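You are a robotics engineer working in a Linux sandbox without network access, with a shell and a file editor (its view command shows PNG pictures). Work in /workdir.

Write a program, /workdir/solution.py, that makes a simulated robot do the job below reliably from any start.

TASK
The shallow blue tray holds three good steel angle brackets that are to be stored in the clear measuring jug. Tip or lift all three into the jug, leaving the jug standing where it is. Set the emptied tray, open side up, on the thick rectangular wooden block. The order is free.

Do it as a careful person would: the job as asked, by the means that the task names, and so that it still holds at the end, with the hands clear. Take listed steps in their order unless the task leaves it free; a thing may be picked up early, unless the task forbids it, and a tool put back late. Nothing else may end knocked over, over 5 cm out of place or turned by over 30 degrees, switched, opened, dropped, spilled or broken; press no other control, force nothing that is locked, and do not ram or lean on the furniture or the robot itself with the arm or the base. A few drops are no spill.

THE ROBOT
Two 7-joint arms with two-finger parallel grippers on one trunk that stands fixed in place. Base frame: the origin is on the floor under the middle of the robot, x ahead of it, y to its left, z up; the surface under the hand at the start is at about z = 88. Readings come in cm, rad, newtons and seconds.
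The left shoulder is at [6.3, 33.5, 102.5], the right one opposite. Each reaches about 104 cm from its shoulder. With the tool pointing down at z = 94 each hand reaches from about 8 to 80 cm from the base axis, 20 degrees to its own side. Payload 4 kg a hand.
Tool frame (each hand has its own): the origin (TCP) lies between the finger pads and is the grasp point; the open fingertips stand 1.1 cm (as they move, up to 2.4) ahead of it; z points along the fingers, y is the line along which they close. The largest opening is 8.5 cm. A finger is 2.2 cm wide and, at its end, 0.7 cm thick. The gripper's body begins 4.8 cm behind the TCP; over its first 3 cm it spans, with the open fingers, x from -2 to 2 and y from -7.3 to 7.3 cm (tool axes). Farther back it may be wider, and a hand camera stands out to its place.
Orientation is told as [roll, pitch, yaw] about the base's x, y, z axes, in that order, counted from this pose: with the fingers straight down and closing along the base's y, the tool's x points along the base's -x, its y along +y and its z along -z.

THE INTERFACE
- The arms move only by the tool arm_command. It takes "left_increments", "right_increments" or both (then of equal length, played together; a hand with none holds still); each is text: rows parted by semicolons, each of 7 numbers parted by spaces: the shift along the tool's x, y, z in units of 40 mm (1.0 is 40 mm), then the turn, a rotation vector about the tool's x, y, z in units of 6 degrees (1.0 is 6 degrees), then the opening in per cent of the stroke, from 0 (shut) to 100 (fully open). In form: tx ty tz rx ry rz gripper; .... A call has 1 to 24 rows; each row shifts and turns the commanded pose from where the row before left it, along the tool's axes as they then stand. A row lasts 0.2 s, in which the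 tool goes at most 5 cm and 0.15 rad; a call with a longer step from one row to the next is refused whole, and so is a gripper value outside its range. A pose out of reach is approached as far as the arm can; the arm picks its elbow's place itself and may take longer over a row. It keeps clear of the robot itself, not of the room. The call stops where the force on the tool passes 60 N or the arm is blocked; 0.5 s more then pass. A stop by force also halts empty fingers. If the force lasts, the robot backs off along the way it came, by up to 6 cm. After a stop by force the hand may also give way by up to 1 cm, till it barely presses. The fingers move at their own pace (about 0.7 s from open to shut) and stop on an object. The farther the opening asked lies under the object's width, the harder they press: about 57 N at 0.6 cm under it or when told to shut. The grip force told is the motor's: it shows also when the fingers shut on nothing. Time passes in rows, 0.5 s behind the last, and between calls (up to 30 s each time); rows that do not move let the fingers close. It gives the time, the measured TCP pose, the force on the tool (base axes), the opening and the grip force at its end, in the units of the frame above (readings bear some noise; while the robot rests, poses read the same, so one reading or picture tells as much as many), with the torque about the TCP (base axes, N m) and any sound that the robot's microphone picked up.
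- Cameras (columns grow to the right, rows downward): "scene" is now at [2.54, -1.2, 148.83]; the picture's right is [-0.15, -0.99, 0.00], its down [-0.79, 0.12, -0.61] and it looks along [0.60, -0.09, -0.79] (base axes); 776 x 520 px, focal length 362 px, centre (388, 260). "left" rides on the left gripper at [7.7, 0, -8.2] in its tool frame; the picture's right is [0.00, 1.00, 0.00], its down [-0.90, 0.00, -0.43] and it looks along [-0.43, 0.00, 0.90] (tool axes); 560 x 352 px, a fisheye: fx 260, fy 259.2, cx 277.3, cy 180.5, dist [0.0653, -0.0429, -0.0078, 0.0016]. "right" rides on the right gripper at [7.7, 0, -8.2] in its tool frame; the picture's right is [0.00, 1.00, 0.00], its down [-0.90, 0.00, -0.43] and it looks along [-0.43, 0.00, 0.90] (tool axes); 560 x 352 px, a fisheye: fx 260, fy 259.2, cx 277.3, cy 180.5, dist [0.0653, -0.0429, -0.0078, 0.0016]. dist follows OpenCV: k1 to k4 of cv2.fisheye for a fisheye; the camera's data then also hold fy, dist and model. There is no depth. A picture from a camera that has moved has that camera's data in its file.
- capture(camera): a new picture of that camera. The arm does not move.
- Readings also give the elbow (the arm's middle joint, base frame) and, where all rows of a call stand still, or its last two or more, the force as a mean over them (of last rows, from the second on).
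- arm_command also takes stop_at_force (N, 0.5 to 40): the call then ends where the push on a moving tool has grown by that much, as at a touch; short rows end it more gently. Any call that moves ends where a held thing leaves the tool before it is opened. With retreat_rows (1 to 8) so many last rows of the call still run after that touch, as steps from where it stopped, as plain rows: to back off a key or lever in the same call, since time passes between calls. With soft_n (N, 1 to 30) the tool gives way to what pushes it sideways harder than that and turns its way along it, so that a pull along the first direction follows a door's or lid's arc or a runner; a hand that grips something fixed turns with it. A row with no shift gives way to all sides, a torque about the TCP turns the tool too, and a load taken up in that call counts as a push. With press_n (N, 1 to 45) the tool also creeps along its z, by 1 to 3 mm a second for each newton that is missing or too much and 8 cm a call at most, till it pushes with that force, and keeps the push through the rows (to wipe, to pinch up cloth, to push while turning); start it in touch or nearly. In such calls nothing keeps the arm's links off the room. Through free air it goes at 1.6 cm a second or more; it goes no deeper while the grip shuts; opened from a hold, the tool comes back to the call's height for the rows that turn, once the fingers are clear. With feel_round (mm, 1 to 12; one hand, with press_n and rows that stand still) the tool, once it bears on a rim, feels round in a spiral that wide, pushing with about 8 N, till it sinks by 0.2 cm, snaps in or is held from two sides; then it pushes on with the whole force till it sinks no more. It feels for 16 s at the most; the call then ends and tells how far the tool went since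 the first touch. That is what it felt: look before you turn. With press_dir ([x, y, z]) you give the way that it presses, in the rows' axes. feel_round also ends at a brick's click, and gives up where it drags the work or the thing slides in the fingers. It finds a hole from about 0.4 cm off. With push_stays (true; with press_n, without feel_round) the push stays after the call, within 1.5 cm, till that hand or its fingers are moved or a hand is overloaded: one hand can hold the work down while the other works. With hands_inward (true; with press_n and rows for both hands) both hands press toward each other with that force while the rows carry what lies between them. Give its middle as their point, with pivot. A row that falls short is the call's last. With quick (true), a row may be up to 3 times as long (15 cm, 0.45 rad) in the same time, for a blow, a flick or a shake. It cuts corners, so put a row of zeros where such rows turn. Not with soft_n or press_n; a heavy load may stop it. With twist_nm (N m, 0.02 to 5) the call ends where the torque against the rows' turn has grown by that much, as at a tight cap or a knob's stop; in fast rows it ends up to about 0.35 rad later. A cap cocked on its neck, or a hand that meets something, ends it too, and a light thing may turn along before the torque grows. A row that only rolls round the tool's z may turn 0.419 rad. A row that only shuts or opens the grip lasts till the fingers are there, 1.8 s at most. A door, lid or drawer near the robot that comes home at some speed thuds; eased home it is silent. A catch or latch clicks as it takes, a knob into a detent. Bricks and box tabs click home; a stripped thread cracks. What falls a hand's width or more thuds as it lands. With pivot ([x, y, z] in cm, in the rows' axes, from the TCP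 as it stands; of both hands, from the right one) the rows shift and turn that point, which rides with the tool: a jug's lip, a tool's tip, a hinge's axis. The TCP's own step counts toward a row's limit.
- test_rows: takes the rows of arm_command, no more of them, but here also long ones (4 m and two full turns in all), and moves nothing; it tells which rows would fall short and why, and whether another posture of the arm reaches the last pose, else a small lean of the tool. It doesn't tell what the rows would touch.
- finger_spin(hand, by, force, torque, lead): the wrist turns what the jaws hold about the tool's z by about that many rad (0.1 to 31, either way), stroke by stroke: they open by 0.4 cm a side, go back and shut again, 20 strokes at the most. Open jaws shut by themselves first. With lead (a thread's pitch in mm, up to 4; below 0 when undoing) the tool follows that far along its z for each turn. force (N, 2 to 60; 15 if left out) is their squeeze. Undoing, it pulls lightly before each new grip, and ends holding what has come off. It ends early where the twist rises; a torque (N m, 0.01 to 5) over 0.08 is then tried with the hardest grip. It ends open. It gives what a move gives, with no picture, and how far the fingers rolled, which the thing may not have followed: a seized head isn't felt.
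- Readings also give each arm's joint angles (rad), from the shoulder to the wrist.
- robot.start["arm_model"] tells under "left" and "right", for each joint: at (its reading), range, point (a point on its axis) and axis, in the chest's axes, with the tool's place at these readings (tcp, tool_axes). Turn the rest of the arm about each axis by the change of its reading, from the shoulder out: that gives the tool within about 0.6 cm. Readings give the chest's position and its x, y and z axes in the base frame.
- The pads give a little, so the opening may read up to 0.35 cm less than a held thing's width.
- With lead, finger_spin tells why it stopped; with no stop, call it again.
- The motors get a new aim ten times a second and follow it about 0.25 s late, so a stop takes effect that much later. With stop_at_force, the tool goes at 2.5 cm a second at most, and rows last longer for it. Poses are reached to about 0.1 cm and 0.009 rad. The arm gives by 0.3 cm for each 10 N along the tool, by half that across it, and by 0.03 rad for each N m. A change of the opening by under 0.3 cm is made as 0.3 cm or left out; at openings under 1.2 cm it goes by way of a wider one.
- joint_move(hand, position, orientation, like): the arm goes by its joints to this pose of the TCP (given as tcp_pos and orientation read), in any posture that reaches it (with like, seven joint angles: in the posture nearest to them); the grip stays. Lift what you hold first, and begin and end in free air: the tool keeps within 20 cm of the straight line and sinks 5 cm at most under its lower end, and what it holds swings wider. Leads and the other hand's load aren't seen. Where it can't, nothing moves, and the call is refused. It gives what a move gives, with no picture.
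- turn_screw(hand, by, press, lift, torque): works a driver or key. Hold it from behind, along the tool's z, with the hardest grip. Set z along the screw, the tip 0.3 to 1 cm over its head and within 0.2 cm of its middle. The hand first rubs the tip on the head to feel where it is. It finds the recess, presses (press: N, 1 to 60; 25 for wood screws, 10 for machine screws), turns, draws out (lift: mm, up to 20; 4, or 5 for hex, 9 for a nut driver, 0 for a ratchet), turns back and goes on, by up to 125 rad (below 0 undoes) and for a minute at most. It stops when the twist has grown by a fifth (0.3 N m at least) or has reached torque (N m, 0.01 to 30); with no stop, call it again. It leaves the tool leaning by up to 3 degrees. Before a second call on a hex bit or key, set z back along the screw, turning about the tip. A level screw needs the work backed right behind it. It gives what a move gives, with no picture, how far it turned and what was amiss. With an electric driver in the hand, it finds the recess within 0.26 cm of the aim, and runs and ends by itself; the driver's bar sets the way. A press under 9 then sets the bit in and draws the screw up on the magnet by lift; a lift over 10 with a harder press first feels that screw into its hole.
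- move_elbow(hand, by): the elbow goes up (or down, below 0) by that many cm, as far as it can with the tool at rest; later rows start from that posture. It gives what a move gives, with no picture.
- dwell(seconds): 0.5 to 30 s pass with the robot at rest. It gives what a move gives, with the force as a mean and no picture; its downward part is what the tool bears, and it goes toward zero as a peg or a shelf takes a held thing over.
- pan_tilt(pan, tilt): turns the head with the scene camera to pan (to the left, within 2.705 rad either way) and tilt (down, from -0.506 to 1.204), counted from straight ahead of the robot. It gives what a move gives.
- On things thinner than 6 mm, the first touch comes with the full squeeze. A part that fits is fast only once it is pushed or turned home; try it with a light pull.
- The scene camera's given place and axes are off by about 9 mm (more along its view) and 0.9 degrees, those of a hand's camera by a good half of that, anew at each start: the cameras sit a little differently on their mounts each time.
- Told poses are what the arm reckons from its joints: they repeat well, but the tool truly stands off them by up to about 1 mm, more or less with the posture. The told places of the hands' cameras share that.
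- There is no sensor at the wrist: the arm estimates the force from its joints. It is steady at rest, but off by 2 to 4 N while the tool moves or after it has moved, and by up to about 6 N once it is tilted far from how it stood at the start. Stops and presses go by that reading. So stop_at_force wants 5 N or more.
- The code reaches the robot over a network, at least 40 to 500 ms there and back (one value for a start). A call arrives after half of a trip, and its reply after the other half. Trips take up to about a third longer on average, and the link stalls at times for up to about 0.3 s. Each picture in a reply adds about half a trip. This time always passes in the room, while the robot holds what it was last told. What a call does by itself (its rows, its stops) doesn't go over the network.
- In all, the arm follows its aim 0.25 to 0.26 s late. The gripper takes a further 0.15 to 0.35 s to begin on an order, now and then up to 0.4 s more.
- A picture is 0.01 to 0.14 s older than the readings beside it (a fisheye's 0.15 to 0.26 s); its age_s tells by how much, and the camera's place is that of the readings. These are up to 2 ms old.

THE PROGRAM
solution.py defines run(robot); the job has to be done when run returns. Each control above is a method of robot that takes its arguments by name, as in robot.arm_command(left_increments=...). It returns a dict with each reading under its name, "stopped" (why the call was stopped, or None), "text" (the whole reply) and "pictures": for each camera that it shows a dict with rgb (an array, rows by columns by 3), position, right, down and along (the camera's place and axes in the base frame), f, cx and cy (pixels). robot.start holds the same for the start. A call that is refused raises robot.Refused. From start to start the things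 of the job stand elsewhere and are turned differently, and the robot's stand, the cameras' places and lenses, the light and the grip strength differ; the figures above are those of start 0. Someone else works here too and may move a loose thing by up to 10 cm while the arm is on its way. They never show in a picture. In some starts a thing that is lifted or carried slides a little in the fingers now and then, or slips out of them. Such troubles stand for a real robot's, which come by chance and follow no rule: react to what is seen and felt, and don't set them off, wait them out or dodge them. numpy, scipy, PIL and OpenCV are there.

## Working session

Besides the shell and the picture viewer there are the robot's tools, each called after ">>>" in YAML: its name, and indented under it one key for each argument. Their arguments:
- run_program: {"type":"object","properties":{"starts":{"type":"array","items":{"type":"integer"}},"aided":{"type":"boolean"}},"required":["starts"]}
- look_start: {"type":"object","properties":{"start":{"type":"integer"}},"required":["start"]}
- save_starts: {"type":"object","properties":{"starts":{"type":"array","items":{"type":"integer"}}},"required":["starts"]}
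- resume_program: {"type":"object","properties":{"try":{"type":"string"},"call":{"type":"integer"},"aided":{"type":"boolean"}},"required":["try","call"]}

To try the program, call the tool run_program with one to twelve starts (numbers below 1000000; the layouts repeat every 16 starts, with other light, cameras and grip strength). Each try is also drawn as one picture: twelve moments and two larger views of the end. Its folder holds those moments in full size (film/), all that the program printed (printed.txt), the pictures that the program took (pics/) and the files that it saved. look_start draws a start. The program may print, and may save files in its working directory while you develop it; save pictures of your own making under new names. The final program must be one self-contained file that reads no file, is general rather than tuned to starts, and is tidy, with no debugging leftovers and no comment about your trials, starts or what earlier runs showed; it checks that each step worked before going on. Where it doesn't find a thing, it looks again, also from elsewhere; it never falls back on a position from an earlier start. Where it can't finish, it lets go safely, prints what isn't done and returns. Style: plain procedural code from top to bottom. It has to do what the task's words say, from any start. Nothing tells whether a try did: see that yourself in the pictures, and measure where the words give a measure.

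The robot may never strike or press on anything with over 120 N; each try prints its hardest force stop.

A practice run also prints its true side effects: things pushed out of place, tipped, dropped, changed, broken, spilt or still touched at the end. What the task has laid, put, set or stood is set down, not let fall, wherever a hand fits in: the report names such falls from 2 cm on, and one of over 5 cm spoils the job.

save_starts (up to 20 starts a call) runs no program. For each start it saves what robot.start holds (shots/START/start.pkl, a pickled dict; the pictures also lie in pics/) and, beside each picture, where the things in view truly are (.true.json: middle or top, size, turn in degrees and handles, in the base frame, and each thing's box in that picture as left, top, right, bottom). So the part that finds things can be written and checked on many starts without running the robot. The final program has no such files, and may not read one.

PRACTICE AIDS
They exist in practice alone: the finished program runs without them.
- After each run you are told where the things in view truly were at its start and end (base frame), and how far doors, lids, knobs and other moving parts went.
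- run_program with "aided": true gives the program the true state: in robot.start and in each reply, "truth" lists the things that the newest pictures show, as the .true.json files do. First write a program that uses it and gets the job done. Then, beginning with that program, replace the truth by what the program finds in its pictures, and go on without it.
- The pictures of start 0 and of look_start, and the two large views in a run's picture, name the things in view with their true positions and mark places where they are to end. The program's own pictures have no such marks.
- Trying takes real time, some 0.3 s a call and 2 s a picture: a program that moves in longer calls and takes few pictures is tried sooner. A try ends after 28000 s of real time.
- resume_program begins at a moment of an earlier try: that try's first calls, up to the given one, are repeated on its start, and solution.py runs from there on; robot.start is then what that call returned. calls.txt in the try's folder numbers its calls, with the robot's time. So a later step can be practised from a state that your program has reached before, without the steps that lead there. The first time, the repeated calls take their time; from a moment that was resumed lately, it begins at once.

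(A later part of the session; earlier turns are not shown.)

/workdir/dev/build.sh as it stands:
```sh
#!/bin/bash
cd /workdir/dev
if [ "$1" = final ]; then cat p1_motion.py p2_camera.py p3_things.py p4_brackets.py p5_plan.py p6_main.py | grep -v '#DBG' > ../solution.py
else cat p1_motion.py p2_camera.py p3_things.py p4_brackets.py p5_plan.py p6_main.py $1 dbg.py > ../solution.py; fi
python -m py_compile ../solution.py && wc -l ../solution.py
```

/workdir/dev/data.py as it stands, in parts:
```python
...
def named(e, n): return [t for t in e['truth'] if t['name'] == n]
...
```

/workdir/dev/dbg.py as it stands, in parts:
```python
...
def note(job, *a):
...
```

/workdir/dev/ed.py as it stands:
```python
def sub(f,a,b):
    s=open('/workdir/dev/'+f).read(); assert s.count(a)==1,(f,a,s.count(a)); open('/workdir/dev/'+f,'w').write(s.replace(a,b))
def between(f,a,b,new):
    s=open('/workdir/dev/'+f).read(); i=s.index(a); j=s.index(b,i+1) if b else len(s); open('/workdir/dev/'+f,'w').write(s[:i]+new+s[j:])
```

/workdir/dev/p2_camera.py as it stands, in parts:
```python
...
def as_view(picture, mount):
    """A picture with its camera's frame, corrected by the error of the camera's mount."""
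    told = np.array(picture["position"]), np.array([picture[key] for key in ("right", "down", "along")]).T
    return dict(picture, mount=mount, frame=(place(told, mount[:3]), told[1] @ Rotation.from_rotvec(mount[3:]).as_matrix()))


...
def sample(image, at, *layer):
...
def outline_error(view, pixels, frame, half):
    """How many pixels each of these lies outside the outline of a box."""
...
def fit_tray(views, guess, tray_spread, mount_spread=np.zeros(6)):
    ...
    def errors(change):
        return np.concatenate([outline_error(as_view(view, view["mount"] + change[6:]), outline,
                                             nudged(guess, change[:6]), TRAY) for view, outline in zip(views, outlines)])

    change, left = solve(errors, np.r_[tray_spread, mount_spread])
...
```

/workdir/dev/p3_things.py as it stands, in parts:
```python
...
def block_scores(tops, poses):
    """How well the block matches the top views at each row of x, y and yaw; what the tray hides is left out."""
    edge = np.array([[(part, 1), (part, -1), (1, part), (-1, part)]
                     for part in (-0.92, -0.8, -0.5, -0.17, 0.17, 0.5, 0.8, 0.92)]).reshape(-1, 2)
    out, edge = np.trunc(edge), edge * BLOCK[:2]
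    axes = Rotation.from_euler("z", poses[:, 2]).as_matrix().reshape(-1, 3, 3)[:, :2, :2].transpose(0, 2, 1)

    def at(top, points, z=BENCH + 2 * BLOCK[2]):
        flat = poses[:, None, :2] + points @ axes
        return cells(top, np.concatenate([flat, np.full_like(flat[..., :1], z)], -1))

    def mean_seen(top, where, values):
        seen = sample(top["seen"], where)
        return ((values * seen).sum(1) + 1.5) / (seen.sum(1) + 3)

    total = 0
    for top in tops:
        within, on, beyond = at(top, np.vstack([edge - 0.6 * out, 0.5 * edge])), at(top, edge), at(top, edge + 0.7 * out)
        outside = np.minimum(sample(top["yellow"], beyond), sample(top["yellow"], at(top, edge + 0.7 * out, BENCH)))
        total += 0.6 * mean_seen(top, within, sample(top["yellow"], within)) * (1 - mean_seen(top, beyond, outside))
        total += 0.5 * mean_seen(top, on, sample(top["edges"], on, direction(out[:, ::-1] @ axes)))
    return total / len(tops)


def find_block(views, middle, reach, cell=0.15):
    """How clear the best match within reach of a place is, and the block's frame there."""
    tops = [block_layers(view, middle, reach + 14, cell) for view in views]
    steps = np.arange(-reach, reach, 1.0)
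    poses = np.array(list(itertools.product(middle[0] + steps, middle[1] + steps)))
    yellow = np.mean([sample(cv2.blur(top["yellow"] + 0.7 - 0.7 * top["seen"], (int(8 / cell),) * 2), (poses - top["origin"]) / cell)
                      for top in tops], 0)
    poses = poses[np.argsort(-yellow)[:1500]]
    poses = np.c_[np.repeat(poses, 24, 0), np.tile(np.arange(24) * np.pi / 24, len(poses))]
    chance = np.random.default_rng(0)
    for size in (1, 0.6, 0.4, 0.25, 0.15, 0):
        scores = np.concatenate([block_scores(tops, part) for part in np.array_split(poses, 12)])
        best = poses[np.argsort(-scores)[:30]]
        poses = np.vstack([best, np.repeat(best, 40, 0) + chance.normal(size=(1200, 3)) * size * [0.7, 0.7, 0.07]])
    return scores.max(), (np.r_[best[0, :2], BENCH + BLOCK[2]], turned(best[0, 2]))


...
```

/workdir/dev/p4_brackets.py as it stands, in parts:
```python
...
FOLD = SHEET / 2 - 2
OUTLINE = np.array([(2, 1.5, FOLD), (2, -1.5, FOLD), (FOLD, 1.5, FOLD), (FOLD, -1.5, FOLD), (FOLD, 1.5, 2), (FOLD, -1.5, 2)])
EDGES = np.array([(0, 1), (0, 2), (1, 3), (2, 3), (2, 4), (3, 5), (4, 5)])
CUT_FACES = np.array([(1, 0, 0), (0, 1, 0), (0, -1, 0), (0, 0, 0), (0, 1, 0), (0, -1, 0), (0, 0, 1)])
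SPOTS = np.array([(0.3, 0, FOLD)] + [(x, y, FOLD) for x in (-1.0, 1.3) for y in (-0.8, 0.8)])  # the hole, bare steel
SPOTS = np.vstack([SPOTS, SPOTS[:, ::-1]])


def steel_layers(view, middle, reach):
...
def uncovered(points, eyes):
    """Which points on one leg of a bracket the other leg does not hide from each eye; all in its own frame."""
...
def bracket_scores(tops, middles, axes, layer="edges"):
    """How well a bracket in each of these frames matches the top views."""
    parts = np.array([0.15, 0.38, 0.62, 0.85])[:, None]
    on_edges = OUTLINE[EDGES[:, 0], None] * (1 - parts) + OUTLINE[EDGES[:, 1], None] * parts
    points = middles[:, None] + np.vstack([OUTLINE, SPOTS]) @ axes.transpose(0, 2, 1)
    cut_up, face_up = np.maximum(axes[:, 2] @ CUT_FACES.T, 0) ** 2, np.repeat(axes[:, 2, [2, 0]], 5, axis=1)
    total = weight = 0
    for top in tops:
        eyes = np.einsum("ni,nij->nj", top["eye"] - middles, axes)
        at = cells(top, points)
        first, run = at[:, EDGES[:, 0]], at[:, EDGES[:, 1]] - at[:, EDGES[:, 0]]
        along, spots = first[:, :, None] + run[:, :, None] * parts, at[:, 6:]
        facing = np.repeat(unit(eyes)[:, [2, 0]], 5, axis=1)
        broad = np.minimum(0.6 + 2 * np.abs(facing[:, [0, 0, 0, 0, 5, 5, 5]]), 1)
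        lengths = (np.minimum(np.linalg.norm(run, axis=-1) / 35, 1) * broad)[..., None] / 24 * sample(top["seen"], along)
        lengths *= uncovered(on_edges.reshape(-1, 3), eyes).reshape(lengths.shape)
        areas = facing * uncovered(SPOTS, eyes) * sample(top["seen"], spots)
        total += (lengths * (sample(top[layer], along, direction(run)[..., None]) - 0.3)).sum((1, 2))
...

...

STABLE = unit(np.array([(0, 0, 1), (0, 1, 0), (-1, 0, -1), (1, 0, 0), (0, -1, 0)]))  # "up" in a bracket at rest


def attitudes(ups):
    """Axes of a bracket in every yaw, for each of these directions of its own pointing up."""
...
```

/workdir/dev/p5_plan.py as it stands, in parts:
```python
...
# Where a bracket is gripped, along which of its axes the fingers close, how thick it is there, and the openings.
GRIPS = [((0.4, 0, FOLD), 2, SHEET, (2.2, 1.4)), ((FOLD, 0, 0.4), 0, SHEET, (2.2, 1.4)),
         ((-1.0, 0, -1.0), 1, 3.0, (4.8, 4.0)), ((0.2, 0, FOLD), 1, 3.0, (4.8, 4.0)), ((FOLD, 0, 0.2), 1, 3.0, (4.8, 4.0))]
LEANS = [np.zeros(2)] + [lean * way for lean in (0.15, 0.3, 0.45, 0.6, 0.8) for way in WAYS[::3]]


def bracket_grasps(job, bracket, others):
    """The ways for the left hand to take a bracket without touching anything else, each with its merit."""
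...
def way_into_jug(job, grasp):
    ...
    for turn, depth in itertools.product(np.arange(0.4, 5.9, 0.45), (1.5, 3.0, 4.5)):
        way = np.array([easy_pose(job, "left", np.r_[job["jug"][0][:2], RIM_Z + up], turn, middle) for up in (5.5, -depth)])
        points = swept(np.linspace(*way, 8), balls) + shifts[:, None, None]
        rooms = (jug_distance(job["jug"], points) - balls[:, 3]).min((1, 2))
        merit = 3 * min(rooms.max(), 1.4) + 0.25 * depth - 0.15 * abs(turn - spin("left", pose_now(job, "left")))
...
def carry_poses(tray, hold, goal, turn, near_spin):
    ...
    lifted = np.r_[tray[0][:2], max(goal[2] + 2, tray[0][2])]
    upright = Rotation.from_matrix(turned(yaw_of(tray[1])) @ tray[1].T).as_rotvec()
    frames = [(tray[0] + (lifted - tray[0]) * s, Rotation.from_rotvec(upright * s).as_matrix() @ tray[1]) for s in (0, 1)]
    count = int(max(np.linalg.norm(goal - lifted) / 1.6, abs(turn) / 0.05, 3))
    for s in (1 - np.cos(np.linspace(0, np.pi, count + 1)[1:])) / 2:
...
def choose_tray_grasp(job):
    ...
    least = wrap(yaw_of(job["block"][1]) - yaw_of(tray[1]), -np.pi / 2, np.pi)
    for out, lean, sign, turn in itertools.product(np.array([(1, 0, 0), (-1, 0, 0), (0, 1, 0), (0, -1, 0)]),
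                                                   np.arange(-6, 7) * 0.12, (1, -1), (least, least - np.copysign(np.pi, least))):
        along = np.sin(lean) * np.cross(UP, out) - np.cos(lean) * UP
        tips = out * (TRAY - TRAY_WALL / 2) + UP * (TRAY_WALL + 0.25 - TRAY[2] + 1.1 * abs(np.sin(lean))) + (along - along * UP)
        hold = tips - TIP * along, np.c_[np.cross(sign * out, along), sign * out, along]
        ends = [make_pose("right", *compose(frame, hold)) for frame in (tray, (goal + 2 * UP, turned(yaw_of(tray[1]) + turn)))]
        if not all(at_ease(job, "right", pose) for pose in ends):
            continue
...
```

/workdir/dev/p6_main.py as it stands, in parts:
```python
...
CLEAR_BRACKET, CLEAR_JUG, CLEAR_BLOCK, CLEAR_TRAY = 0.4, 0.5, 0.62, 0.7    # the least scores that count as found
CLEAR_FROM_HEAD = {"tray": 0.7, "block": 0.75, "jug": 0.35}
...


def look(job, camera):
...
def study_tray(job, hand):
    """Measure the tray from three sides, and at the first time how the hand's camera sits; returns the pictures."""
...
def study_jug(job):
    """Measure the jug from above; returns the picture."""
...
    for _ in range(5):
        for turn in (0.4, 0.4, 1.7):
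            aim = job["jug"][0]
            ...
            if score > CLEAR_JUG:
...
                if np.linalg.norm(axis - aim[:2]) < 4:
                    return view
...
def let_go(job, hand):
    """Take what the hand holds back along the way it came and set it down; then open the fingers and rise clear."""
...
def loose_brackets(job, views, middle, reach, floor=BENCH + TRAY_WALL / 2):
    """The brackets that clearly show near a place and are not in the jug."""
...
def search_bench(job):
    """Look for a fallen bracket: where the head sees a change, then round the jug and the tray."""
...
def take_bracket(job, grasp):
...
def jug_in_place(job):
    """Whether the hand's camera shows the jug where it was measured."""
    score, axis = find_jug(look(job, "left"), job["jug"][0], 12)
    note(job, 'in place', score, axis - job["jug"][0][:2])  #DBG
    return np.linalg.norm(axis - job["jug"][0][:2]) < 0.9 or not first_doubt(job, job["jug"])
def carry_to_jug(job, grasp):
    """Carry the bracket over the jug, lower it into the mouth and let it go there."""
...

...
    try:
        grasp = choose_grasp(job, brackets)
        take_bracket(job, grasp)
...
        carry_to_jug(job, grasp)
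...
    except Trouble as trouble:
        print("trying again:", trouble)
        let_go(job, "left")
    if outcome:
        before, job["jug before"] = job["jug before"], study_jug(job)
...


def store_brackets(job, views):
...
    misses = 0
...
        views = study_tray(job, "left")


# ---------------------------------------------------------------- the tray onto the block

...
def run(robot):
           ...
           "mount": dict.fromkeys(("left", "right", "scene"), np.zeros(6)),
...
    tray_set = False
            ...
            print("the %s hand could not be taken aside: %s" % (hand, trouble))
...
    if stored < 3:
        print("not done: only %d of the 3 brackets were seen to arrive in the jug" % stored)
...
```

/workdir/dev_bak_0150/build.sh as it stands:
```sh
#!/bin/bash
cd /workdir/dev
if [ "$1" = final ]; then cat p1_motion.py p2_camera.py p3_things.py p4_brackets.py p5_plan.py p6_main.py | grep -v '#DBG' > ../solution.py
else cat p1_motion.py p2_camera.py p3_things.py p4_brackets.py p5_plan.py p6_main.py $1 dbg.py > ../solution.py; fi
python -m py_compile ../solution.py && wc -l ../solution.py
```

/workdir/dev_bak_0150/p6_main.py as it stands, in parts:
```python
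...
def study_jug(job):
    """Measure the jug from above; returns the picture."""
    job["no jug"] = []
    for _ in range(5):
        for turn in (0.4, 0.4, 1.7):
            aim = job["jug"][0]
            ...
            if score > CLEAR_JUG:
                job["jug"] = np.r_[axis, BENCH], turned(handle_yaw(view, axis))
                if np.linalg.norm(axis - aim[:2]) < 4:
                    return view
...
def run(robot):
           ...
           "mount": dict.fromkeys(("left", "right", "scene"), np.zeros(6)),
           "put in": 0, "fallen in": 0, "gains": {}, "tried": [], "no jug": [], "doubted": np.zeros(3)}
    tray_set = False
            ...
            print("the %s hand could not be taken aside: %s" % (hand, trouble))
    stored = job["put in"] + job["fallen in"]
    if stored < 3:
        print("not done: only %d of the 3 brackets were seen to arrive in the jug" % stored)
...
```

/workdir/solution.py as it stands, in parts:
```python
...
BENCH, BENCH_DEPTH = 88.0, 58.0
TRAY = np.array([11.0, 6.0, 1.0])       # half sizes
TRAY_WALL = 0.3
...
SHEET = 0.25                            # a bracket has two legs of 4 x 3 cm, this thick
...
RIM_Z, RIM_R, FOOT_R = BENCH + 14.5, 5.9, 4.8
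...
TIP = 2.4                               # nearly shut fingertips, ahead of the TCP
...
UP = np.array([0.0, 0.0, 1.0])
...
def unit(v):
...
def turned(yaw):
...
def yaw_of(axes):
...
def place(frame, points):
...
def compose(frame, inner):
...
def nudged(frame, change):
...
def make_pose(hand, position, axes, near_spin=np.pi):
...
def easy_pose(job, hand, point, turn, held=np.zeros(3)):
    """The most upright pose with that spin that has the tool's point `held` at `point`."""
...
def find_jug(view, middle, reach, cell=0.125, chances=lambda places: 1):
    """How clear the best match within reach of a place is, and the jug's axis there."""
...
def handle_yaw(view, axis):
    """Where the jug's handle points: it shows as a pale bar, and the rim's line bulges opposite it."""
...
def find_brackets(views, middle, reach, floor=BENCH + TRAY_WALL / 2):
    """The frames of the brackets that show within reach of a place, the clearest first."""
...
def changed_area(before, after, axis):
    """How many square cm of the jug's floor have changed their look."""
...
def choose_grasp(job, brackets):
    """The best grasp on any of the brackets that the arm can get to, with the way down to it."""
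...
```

```bash
cd /workdir/dev; cp -r /workdir/dev /workdir/dev_bak_$(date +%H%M) 2>/dev/null; python - <<'E'
from ed import *
f='p6_main.py'
sub(f,'''    job["no jug"] = []
    for _ in range(5):
''','''    before, job["no jug"] = job["jug"], []
    for _ in range(5):
''')
sub(f,'''                job["jug"] = np.r_[axis, BENCH], turned(handle_yaw(view, axis))
''','''                unmoved = job["jug before"] is not None and np.linalg.norm(axis - before[0][:2]) < 1
                job["jug"] = np.r_[axis, BENCH], before[1] if unmoved else turned(handle_yaw(view, axis))
''')
between(f,'def store_brackets','# ---------------------------------------------------------------- the tray onto','''def store_bracket(job, brackets):
    """Take one of the brackets to the jug and see whether it lies in there. Returns whether one was taken up."""
    outcome = None
    try:
        grasp = choose_grasp(job, brackets)
        take_bracket(job, grasp)
        outcome = "fallen in"
        carry_to_jug(job, grasp)
        outcome = "put in"
    except Trouble as trouble:
        print("trying again:", trouble)
        let_go(job, "left")
    if outcome:
        before, job["jug before"] = job["jug before"], study_jug(job)
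        note(job, 'jug change', changed_area(before, job["jug before"], job["jug"][0]))  #DBG
        job[outcome] += changed_area(before, job["jug before"], job["jug"][0]) > CLEAR_CHANGE
    return outcome is not None


def store_brackets(job, views):
    """Lift brackets into the jug till none is left outside it. Returns whether the tray is empty."""
    misses = 0
    for attempt in itertools.count():
        in_tray = loose_brackets(job, views, job["tray"][0], 13)
        job["loose"] = in_tray or (search_bench(job) if job["put in"] < 3 else [])
        if not job["loose"] or misses == 5 or attempt == 16:
            return not in_tray
        misses = 0 if store_bracket(job, job["loose"]) else misses + 1
        views = study_tray(job, "left")


''')
sub(f,'''CLEAR_FROM_HEAD = {"tray": 0.7, "block": 0.75, "jug": 0.35}
''','''CLEAR_FROM_HEAD = {"tray": 0.7, "block": 0.75, "jug": 0.35}
CLEAR_CHANGE = 2.5      # square cm of the jug's floor that one more bracket changes at the least
''')
sub(f,'''           "put in": 0, "fallen in": 0, "gains": {}, "tried": [], "no jug": [], "doubted": np.zeros(3)}''',
'''           "gains": {}, "tried": [], "doubted": np.zeros(3),
           "no jug": [], "jug before": None, "put in": 0, "fallen in": 0, "loose": []}''')
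sub(f,'''    stored = job["put in"] + job["fallen in"]
''','''    stored = min(job["put in"] + job["fallen in"], max(3 - len(job["loose"]), 0))
''')
E
./build.sh final; awk 'length>120{print FILENAME": "FNR": "length}' p?_*.py; python -m pyflakes ../solution.py 2>&1 | head; grep -h 'jug change' /workdir/runs/0{08,09,10,11,12,13,14}*/printed.txt | awk '{print $NF}' | sort -n | tr '\n' ' '
```

```text
1257 ../solution.py
p2_camera.py: 8: 124
p2_camera.py: 156: 121
p3_things.py: 85: 121
p3_things.py: 97: 133
p4_brackets.py: 6: 125
p4_brackets.py: 55: 121
p5_plan.py: 43: 123
p5_plan.py: 99: 124
p5_plan.py: 114: 122
p5_plan.py: 139: 129
p5_plan.py: 141: 128
p5_plan.py: 143: 127
python3.13: No module named pyflakes
0.00 0.00 0.00 0.00 0.00 3.29 4.79 6.84 9.40 9.73 10.50 10.77 10.90 11.01 11.19 11.96 12.16 12.78 12.81 12.97 13.01 13.83 14.30 15.68 15.87 16.91 17.06 17.70 17.84 18.42 18.78 19.62 19.85 20.15 20.72 20.84 20.89 21.20 22.48 22.73 23.63 24.12 24.60 26.99 39.50 grep: /workdir/runs/010*/printed.txt: No such file or directory
grep: /workdir/runs/011*/printed.txt: No such file or directory
grep: /workdir/runs/012*/printed.txt: No such file or directory
```

```bash
cd /workdir/dev; python - <<'E'
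from ed import *
f='p6_main.py'
sub(f,'''CLEAR_CHANGE = 2.5      # square cm of the jug's floor that one more bracket changes at the least
''','''CLEAR_CHANGE = {"put in": 1.5, "fallen in": 3.0}    # square cm of the jug's floor that one more bracket must change
''')
sub(f,'''job["jug"][0]) > CLEAR_CHANGE
''','''job["jug"][0]) > CLEAR_CHANGE[outcome]
''')
f='p2_camera.py'
sub(f,'''    return dict(picture, mount=mount, frame=(place(told, mount[:3]), told[1] @ Rotation.from_rotvec(mount[3:]).as_matrix()))
''','''    return dict(picture, mount=mount, frame=compose(told, (mount[:3], Rotation.from_rotvec(mount[3:]).as_matrix())))
''')
sub(f,'''        return np.concatenate([outline_error(as_view(view, view["mount"] + change[6:]), outline,
                                             nudged(guess, change[:6]), TRAY) for view, outline in zip(views, outlines)])
''','''        tray = nudged(guess, change[:6])
        return np.concatenate([outline_error(as_view(view, view["mount"] + change[6:]), outline, tray, TRAY)
                               for view, outline in zip(views, outlines)])
''')
f='p3_things.py'
sub(f,'''        within, on, beyond = at(top, np.vstack([edge - 0.6 * out, 0.5 * edge])), at(top, edge), at(top, edge + 0.7 * out)
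''','''        within = at(top, np.vstack([edge - 0.6 * out, 0.5 * edge]))
        on, beyond = at(top, edge), at(top, edge + 0.7 * out)
''')
sub(f,'''    yellow = np.mean([sample(cv2.blur(top["yellow"] + 0.7 - 0.7 * top["seen"], (int(8 / cell),) * 2), (poses - top["origin"]) / cell)
                      for top in tops], 0)
''','''    yellow = np.mean([sample(cv2.blur(top["yellow"] + 0.7 - 0.7 * top["seen"], (int(8 / cell),) * 2),
                             (poses - top["origin"]) / cell) for top in tops], 0)
''')
f='p4_brackets.py'
sub(f,'''OUTLINE = np.array([(2, 1.5, FOLD), (2, -1.5, FOLD), (FOLD, 1.5, FOLD), (FOLD, -1.5, FOLD), (FOLD, 1.5, 2), (FOLD, -1.5, 2)])
''','''OUTLINE = np.array([(x, y, z) for x, z in ((2, FOLD), (FOLD, FOLD), (FOLD, 2)) for y in (1.5, -1.5)])
''')
sub(f,'''        lengths = (np.minimum(np.linalg.norm(run, axis=-1) / 35, 1) * broad)[..., None] / 24 * sample(top["seen"], along)
        lengths *= uncovered(on_edges.reshape(-1, 3), eyes).reshape(lengths.shape)
''','''        lengths = (np.minimum(np.linalg.norm(run, axis=-1) / 35, 1) * broad)[..., None] / 24
        lengths = lengths * sample(top["seen"], along) * uncovered(on_edges.reshape(-1, 3), eyes).reshape(-1, 7, 4)
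''')
sub(f,'''STABLE = unit(np.array([(0, 0, 1), (0, 1, 0), (-1, 0, -1), (1, 0, 0), (0, -1, 0)]))  # "up" in a bracket at rest


''','')
sub(f,'''SPOTS = np.vstack([SPOTS, SPOTS[:, ::-1]])
''','''SPOTS = np.vstack([SPOTS, SPOTS[:, ::-1]])
STABLE = unit(np.array([(0, 0, 1), (0, 1, 0), (-1, 0, -1), (1, 0, 0), (0, -1, 0)]))  # "up" in a bracket at rest
''')
f='p5_plan.py'
sub(f,'''GRIPS = [((0.4, 0, FOLD), 2, SHEET, (2.2, 1.4)), ((FOLD, 0, 0.4), 0, SHEET, (2.2, 1.4)),
         ((-1.0, 0, -1.0), 1, 3.0, (4.8, 4.0)), ((0.2, 0, FOLD), 1, 3.0, (4.8, 4.0)), ((FOLD, 0, 0.2), 1, 3.0, (4.8, 4.0))]
''','''GRIPS = [((0.4, 0, FOLD), 2, SHEET, (2.2, 1.4)),
         ((FOLD, 0, 0.4), 0, SHEET, (2.2, 1.4)),
         ((-1.0, 0, -1.0), 1, 3.0, (4.8, 4.0)),
         ((0.2, 0, FOLD), 1, 3.0, (4.8, 4.0)),
         ((FOLD, 0, 0.2), 1, 3.0, (4.8, 4.0))]
''')
sub(f,'''        way = np.array([easy_pose(job, "left", np.r_[job["jug"][0][:2], RIM_Z + up], turn, middle) for up in (5.5, -depth)])
''','''        way = np.array([easy_pose(job, "left", np.r_[job["jug"][0][:2], RIM_Z + up], turn, middle)
                        for up in (5.5, -depth)])
''')
sub(f,'''    frames = [(tray[0] + (lifted - tray[0]) * s, Rotation.from_rotvec(upright * s).as_matrix() @ tray[1]) for s in (0, 1)]
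''','''    frames = [tray, (lifted, turned(yaw_of(tray[1])))]
''')
sub(f,'''    upright = Rotation.from_matrix(turned(yaw_of(tray[1])) @ tray[1].T).as_rotvec()
''','')
sub(f,'''    for out, lean, sign, turn in itertools.product(np.array([(1, 0, 0), (-1, 0, 0), (0, 1, 0), (0, -1, 0)]),
                                                   np.arange(-6, 7) * 0.12, (1, -1), (least, least - np.copysign(np.pi, least))):
        along = np.sin(lean) * np.cross(UP, out) - np.cos(lean) * UP
        tips = out * (TRAY - TRAY_WALL / 2) + UP * (TRAY_WALL + 0.25 - TRAY[2] + 1.1 * abs(np.sin(lean))) + (along - along * UP)
        hold = tips - TIP * along, np.c_[np.cross(sign * out, along), sign * out, along]
        ends = [make_pose("right", *compose(frame, hold)) for frame in (tray, (goal + 2 * UP, turned(yaw_of(tray[1]) + turn)))]
''','''    walls, turns = np.array([(1, 0, 0), (-1, 0, 0), (0, 1, 0), (0, -1, 0)]), (least, least - np.copysign(np.pi, least))
    for out, lean, sign, turn in itertools.product(walls, np.arange(-6, 7) * 0.12, (1, -1), turns):
        along = np.sin(lean) * np.cross(UP, out) - np.cos(lean) * UP
        height = TRAY_WALL + 0.25 - TRAY[2] + 1.1 * abs(np.sin(lean))
        tips = out * (TRAY - TRAY_WALL / 2) + np.r_[along[:2], height]
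        hold = tips - TIP * along, np.c_[np.cross(sign * out, along), sign * out, along]
        ends = [make_pose("right", *compose(frame, hold))
                for frame in (tray, (goal + 2 * UP, turned(yaw_of(tray[1]) + turn)))]
''')
E
./build.sh final; awk 'length>120{print FILENAME": "FNR": "length}' ../solution.py
python - <<'E'
import ast,re,collections
src=open('/workdir/solution.py').read(); t=ast.parse(src)
names=collections.Counter(n.id for n in ast.walk(t) if isinstance(n,ast.Name) and isinstance(n.ctx,ast.Load))
for n in t.body:
    if isinstance(n,(ast.FunctionDef,ast.ClassDef)) and not names[n.name]: print('unused',n.name)
    if isinstance(n,ast.Assign):
        for x in ast.walk(n.targets[0]):
            if isinstance(x,ast.Name) and not names[x.id]: print('unused const',x.id)
    if isinstance(n,ast.FunctionDef):
        loads={x.id for x in ast.walk(n) if isinstance(x,ast.Name) and isinstance(x.ctx,ast.Load)}
        stores={x.id for x in ast.walk(n) if isinstance(x,ast.Name) and isinstance(x.ctx,ast.Store)}|{a.arg for a in n.args.args}
        u=stores-loads-{'_'}
        if u: print(n.name,'unused locals',u)
print('note' in names)
E
python t13.py | cut -c1-200
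```

```text
1262 ../solution.py
jug_in_place unused locals {'score'}
False
0  m3.0 o2.2 l0.00 s0.6 m3.0 o2.2 l0.00 s2.4 m3.0 o2.2 l0.00 s0.7 | jug z 110.1 103.1 lean 0.00 0.00 | tray [-5.85 -0.33  2.14] [-0.    0.24] turn -1.55 3.4 0.1 0.5
1  m3.0 o2.2 l0.00 s2.2 m3.0 o2.2 l0.00 s0.4 m2.4 o2.2 l0.15 s1.6 | jug z 110.9 101.0 lean 0.56 0.32 | tray [5.85 0.   1.95] [0. 0.] turn 1.03 3.5 0.2 0.9
2  m3.0 o2.2 l0.00 s3.3 m3.0 o2.2 l0.00 s2.2 m3.1 o2.2 l0.00 s2.1 | jug z 110.5 103.1 lean 0.44 0.00 | tray [-0.49 10.85  2.18] [0.36 0.  ] turn 0.16 4.0 0.2 0.1
3  m3.0 o2.2 l0.00 s2.3 m2.7 o2.2 l0.00 s1.2 m2.4 o2.2 l0.15 s0.5 | jug z 111.1 102.3 lean 0.32 0.00 | tray [-5.85 -0.17  2.06] [-0.    0.12] turn -1.52 4.1 0.1 0.5
4  m3.0 o2.2 l0.00 s2.2 m3.1 o2.2 l0.00 s1.9 m2.7 o2.2 l0.00 s0.4 | jug z 111.1 102.3 lean 0.44 0.00 | tray [5.85 0.   1.95] [0. 0.] turn 1.36 5.9 0.2 0.6
5  m3.0 o2.2 l0.00 s0.7 m3.1 o2.2 l0.00 s2.0 m3.0 o2.2 l0.00 s2.9 | jug z 110.1 103.1 lean 0.00 0.00 | tray [-5.85 -0.    1.95] [0. 0.] turn -1.12 3.4 0.1 0.3
6  m3.1 o2.2 l0.00 s2.0 m2.7 o2.2 l0.00 s1.1 m2.6 o2.2 l0.00 s3.3 | jug z 110.8 102.3 lean 0.00 0.00 | tray [ 5.85 -0.17  2.06] [-0.    0.12] turn 1.03 5.7 0.1 0.6
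7  m3.0 o2.2 l0.00 s2.2 m3.0 o2.2 l0.00 s3.3 m2.2 o2.2 l0.15 s1.7 | jug z 111.1 101.1 lean 0.60 0.32 | tray [5.85 0.   1.95] [0. 0.] turn 1.15 3.4 0.2 0.8
8  m3.0 o2.2 l0.00 s2.2 m2.9 o2.2 l0.00 s0.6 m2.8 o1.4 l0.00 s1.5 | jug z 110.5 101.7 lean 0.48 0.04 | tray [5.85 0.   1.95] [0. 0.] turn 0.09 4.4 0.2 0.8
9  m3.1 o2.2 l0.00 s2.1 m2.7 o2.2 l0.00 s1.8 m2.7 o2.2 l0.00 s1.9 | jug z 110.9 101.0 lean 0.60 0.32 | tray [-5.85 -0.    1.95] [0. 0.] turn -1.24 6.1 0.2 0.4
10  m2.8 o2.2 l0.15 s0.9 m2.9 o2.2 l0.00 s2.3 m2.7 o2.2 l0.00 s0.6 | jug z 111.0 101.0 lean 0.52 0.24 | tray [5.85 0.   1.95] [0. 0.] turn 0.45 2.6 0.2 0.9
11  m3.0 o2.2 l0.00 s2.4 m2.7 o2.2 l0.00 s1.7 m2.7 o2.2 l0.00 s1.0 | jug z 110.5 102.3 lean 0.20 0.00 | tray [-5.85 -0.33  2.14] [-0.    0.24] turn -0.79 5.4 0.1 0.5
12  m3.0 o2.2 l0.00 s2.8 m3.1 o2.2 l0.00 s2.1 m3.1 o2.2 l0.00 s1.3 | jug z 110.1 103.1 lean 0.00 0.00 | tray [ 5.85 -0.17  2.06] [-0.    0.12] turn 0.82 3.1 0.1 0.7
13  m3.0 o2.2 l0.00 s2.2 m3.0 o2.2 l0.00 s0.7 m2.7 o2.2 l0.00 s0.7 | jug z 111.1 102.3 lean 0.24 0.00 | tray [5.85 0.   1.95] [0. 0.] turn -0.31 8.8 0.3 1.0
14  m3.1 o2.2 l0.00 s1.3 m3.1 o2.2 l0.00 s2.1 m3.0 o2.2 l0.00 s1.8 | jug z 109.5 103.0 lean 0.40 0.12 | tray [-5.85 -0.    1.95] [0. 0.] turn 0.52 2.9 0.2 0.5
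15  m3.0 o2.2 l0.00 s2.2 m3.0 o2.2 l0.00 s2.1 m2.7 o2.2 l0.00 s1.0 | jug z 111.1 102.3 lean 0.32 0.00 | tray [5.85 0.33 2.14] [ 0.   -0.24] turn 1.13 6.2 0.1 0.6
```

```bash
cd /workdir/dev; python - <<'E'
from ed import *
f='p6_main.py'
sub(f,'''    score, axis = find_jug(look(job, "left"), job["jug"][0], 12)
    note(job, 'in place', score, axis''','''    _, axis = find_jug(look(job, "left"), job["jug"][0], 12)
    note(job, 'in place', axis''')
E
./build.sh final; grep -n 'note\|DBG\|truth' ../solution.py; python - <<'E'
import sys; sys.path.insert(0,'/workdir/dev')
from t20 import *
D,v=views('014_start9')
vs=[v(p) for p in (4,5,6)]
print([(round(s,2),np.round(f[0],1).tolist()) for s,f in find_brackets(vs,np.array(named(D[4],'hinge tray')[0]['centre']),13)[:4]])
print([t['centre'] for t in named(D[4],'angle bracket')])
E
md5sum ../solution.py; cp ../solution.py final_v1.py
```

```text
1262 ../solution.py
[(np.float64(0.79), [54.1, -2.2, 90.2]), (np.float64(0.75), [59.7, 13.0, 90.2]), (np.float64(0.71), [56.1, 5.8, 90.2]), (np.float64(0.15), [51.9, -3.0, 88.3])]
[[54.1, -1.9, 90.3], [56.0, 6.0, 90.3], [59.5, 13.2, 90.3]]
37690b9f0ecec114e990de5ac7955172  ../solution.py
```

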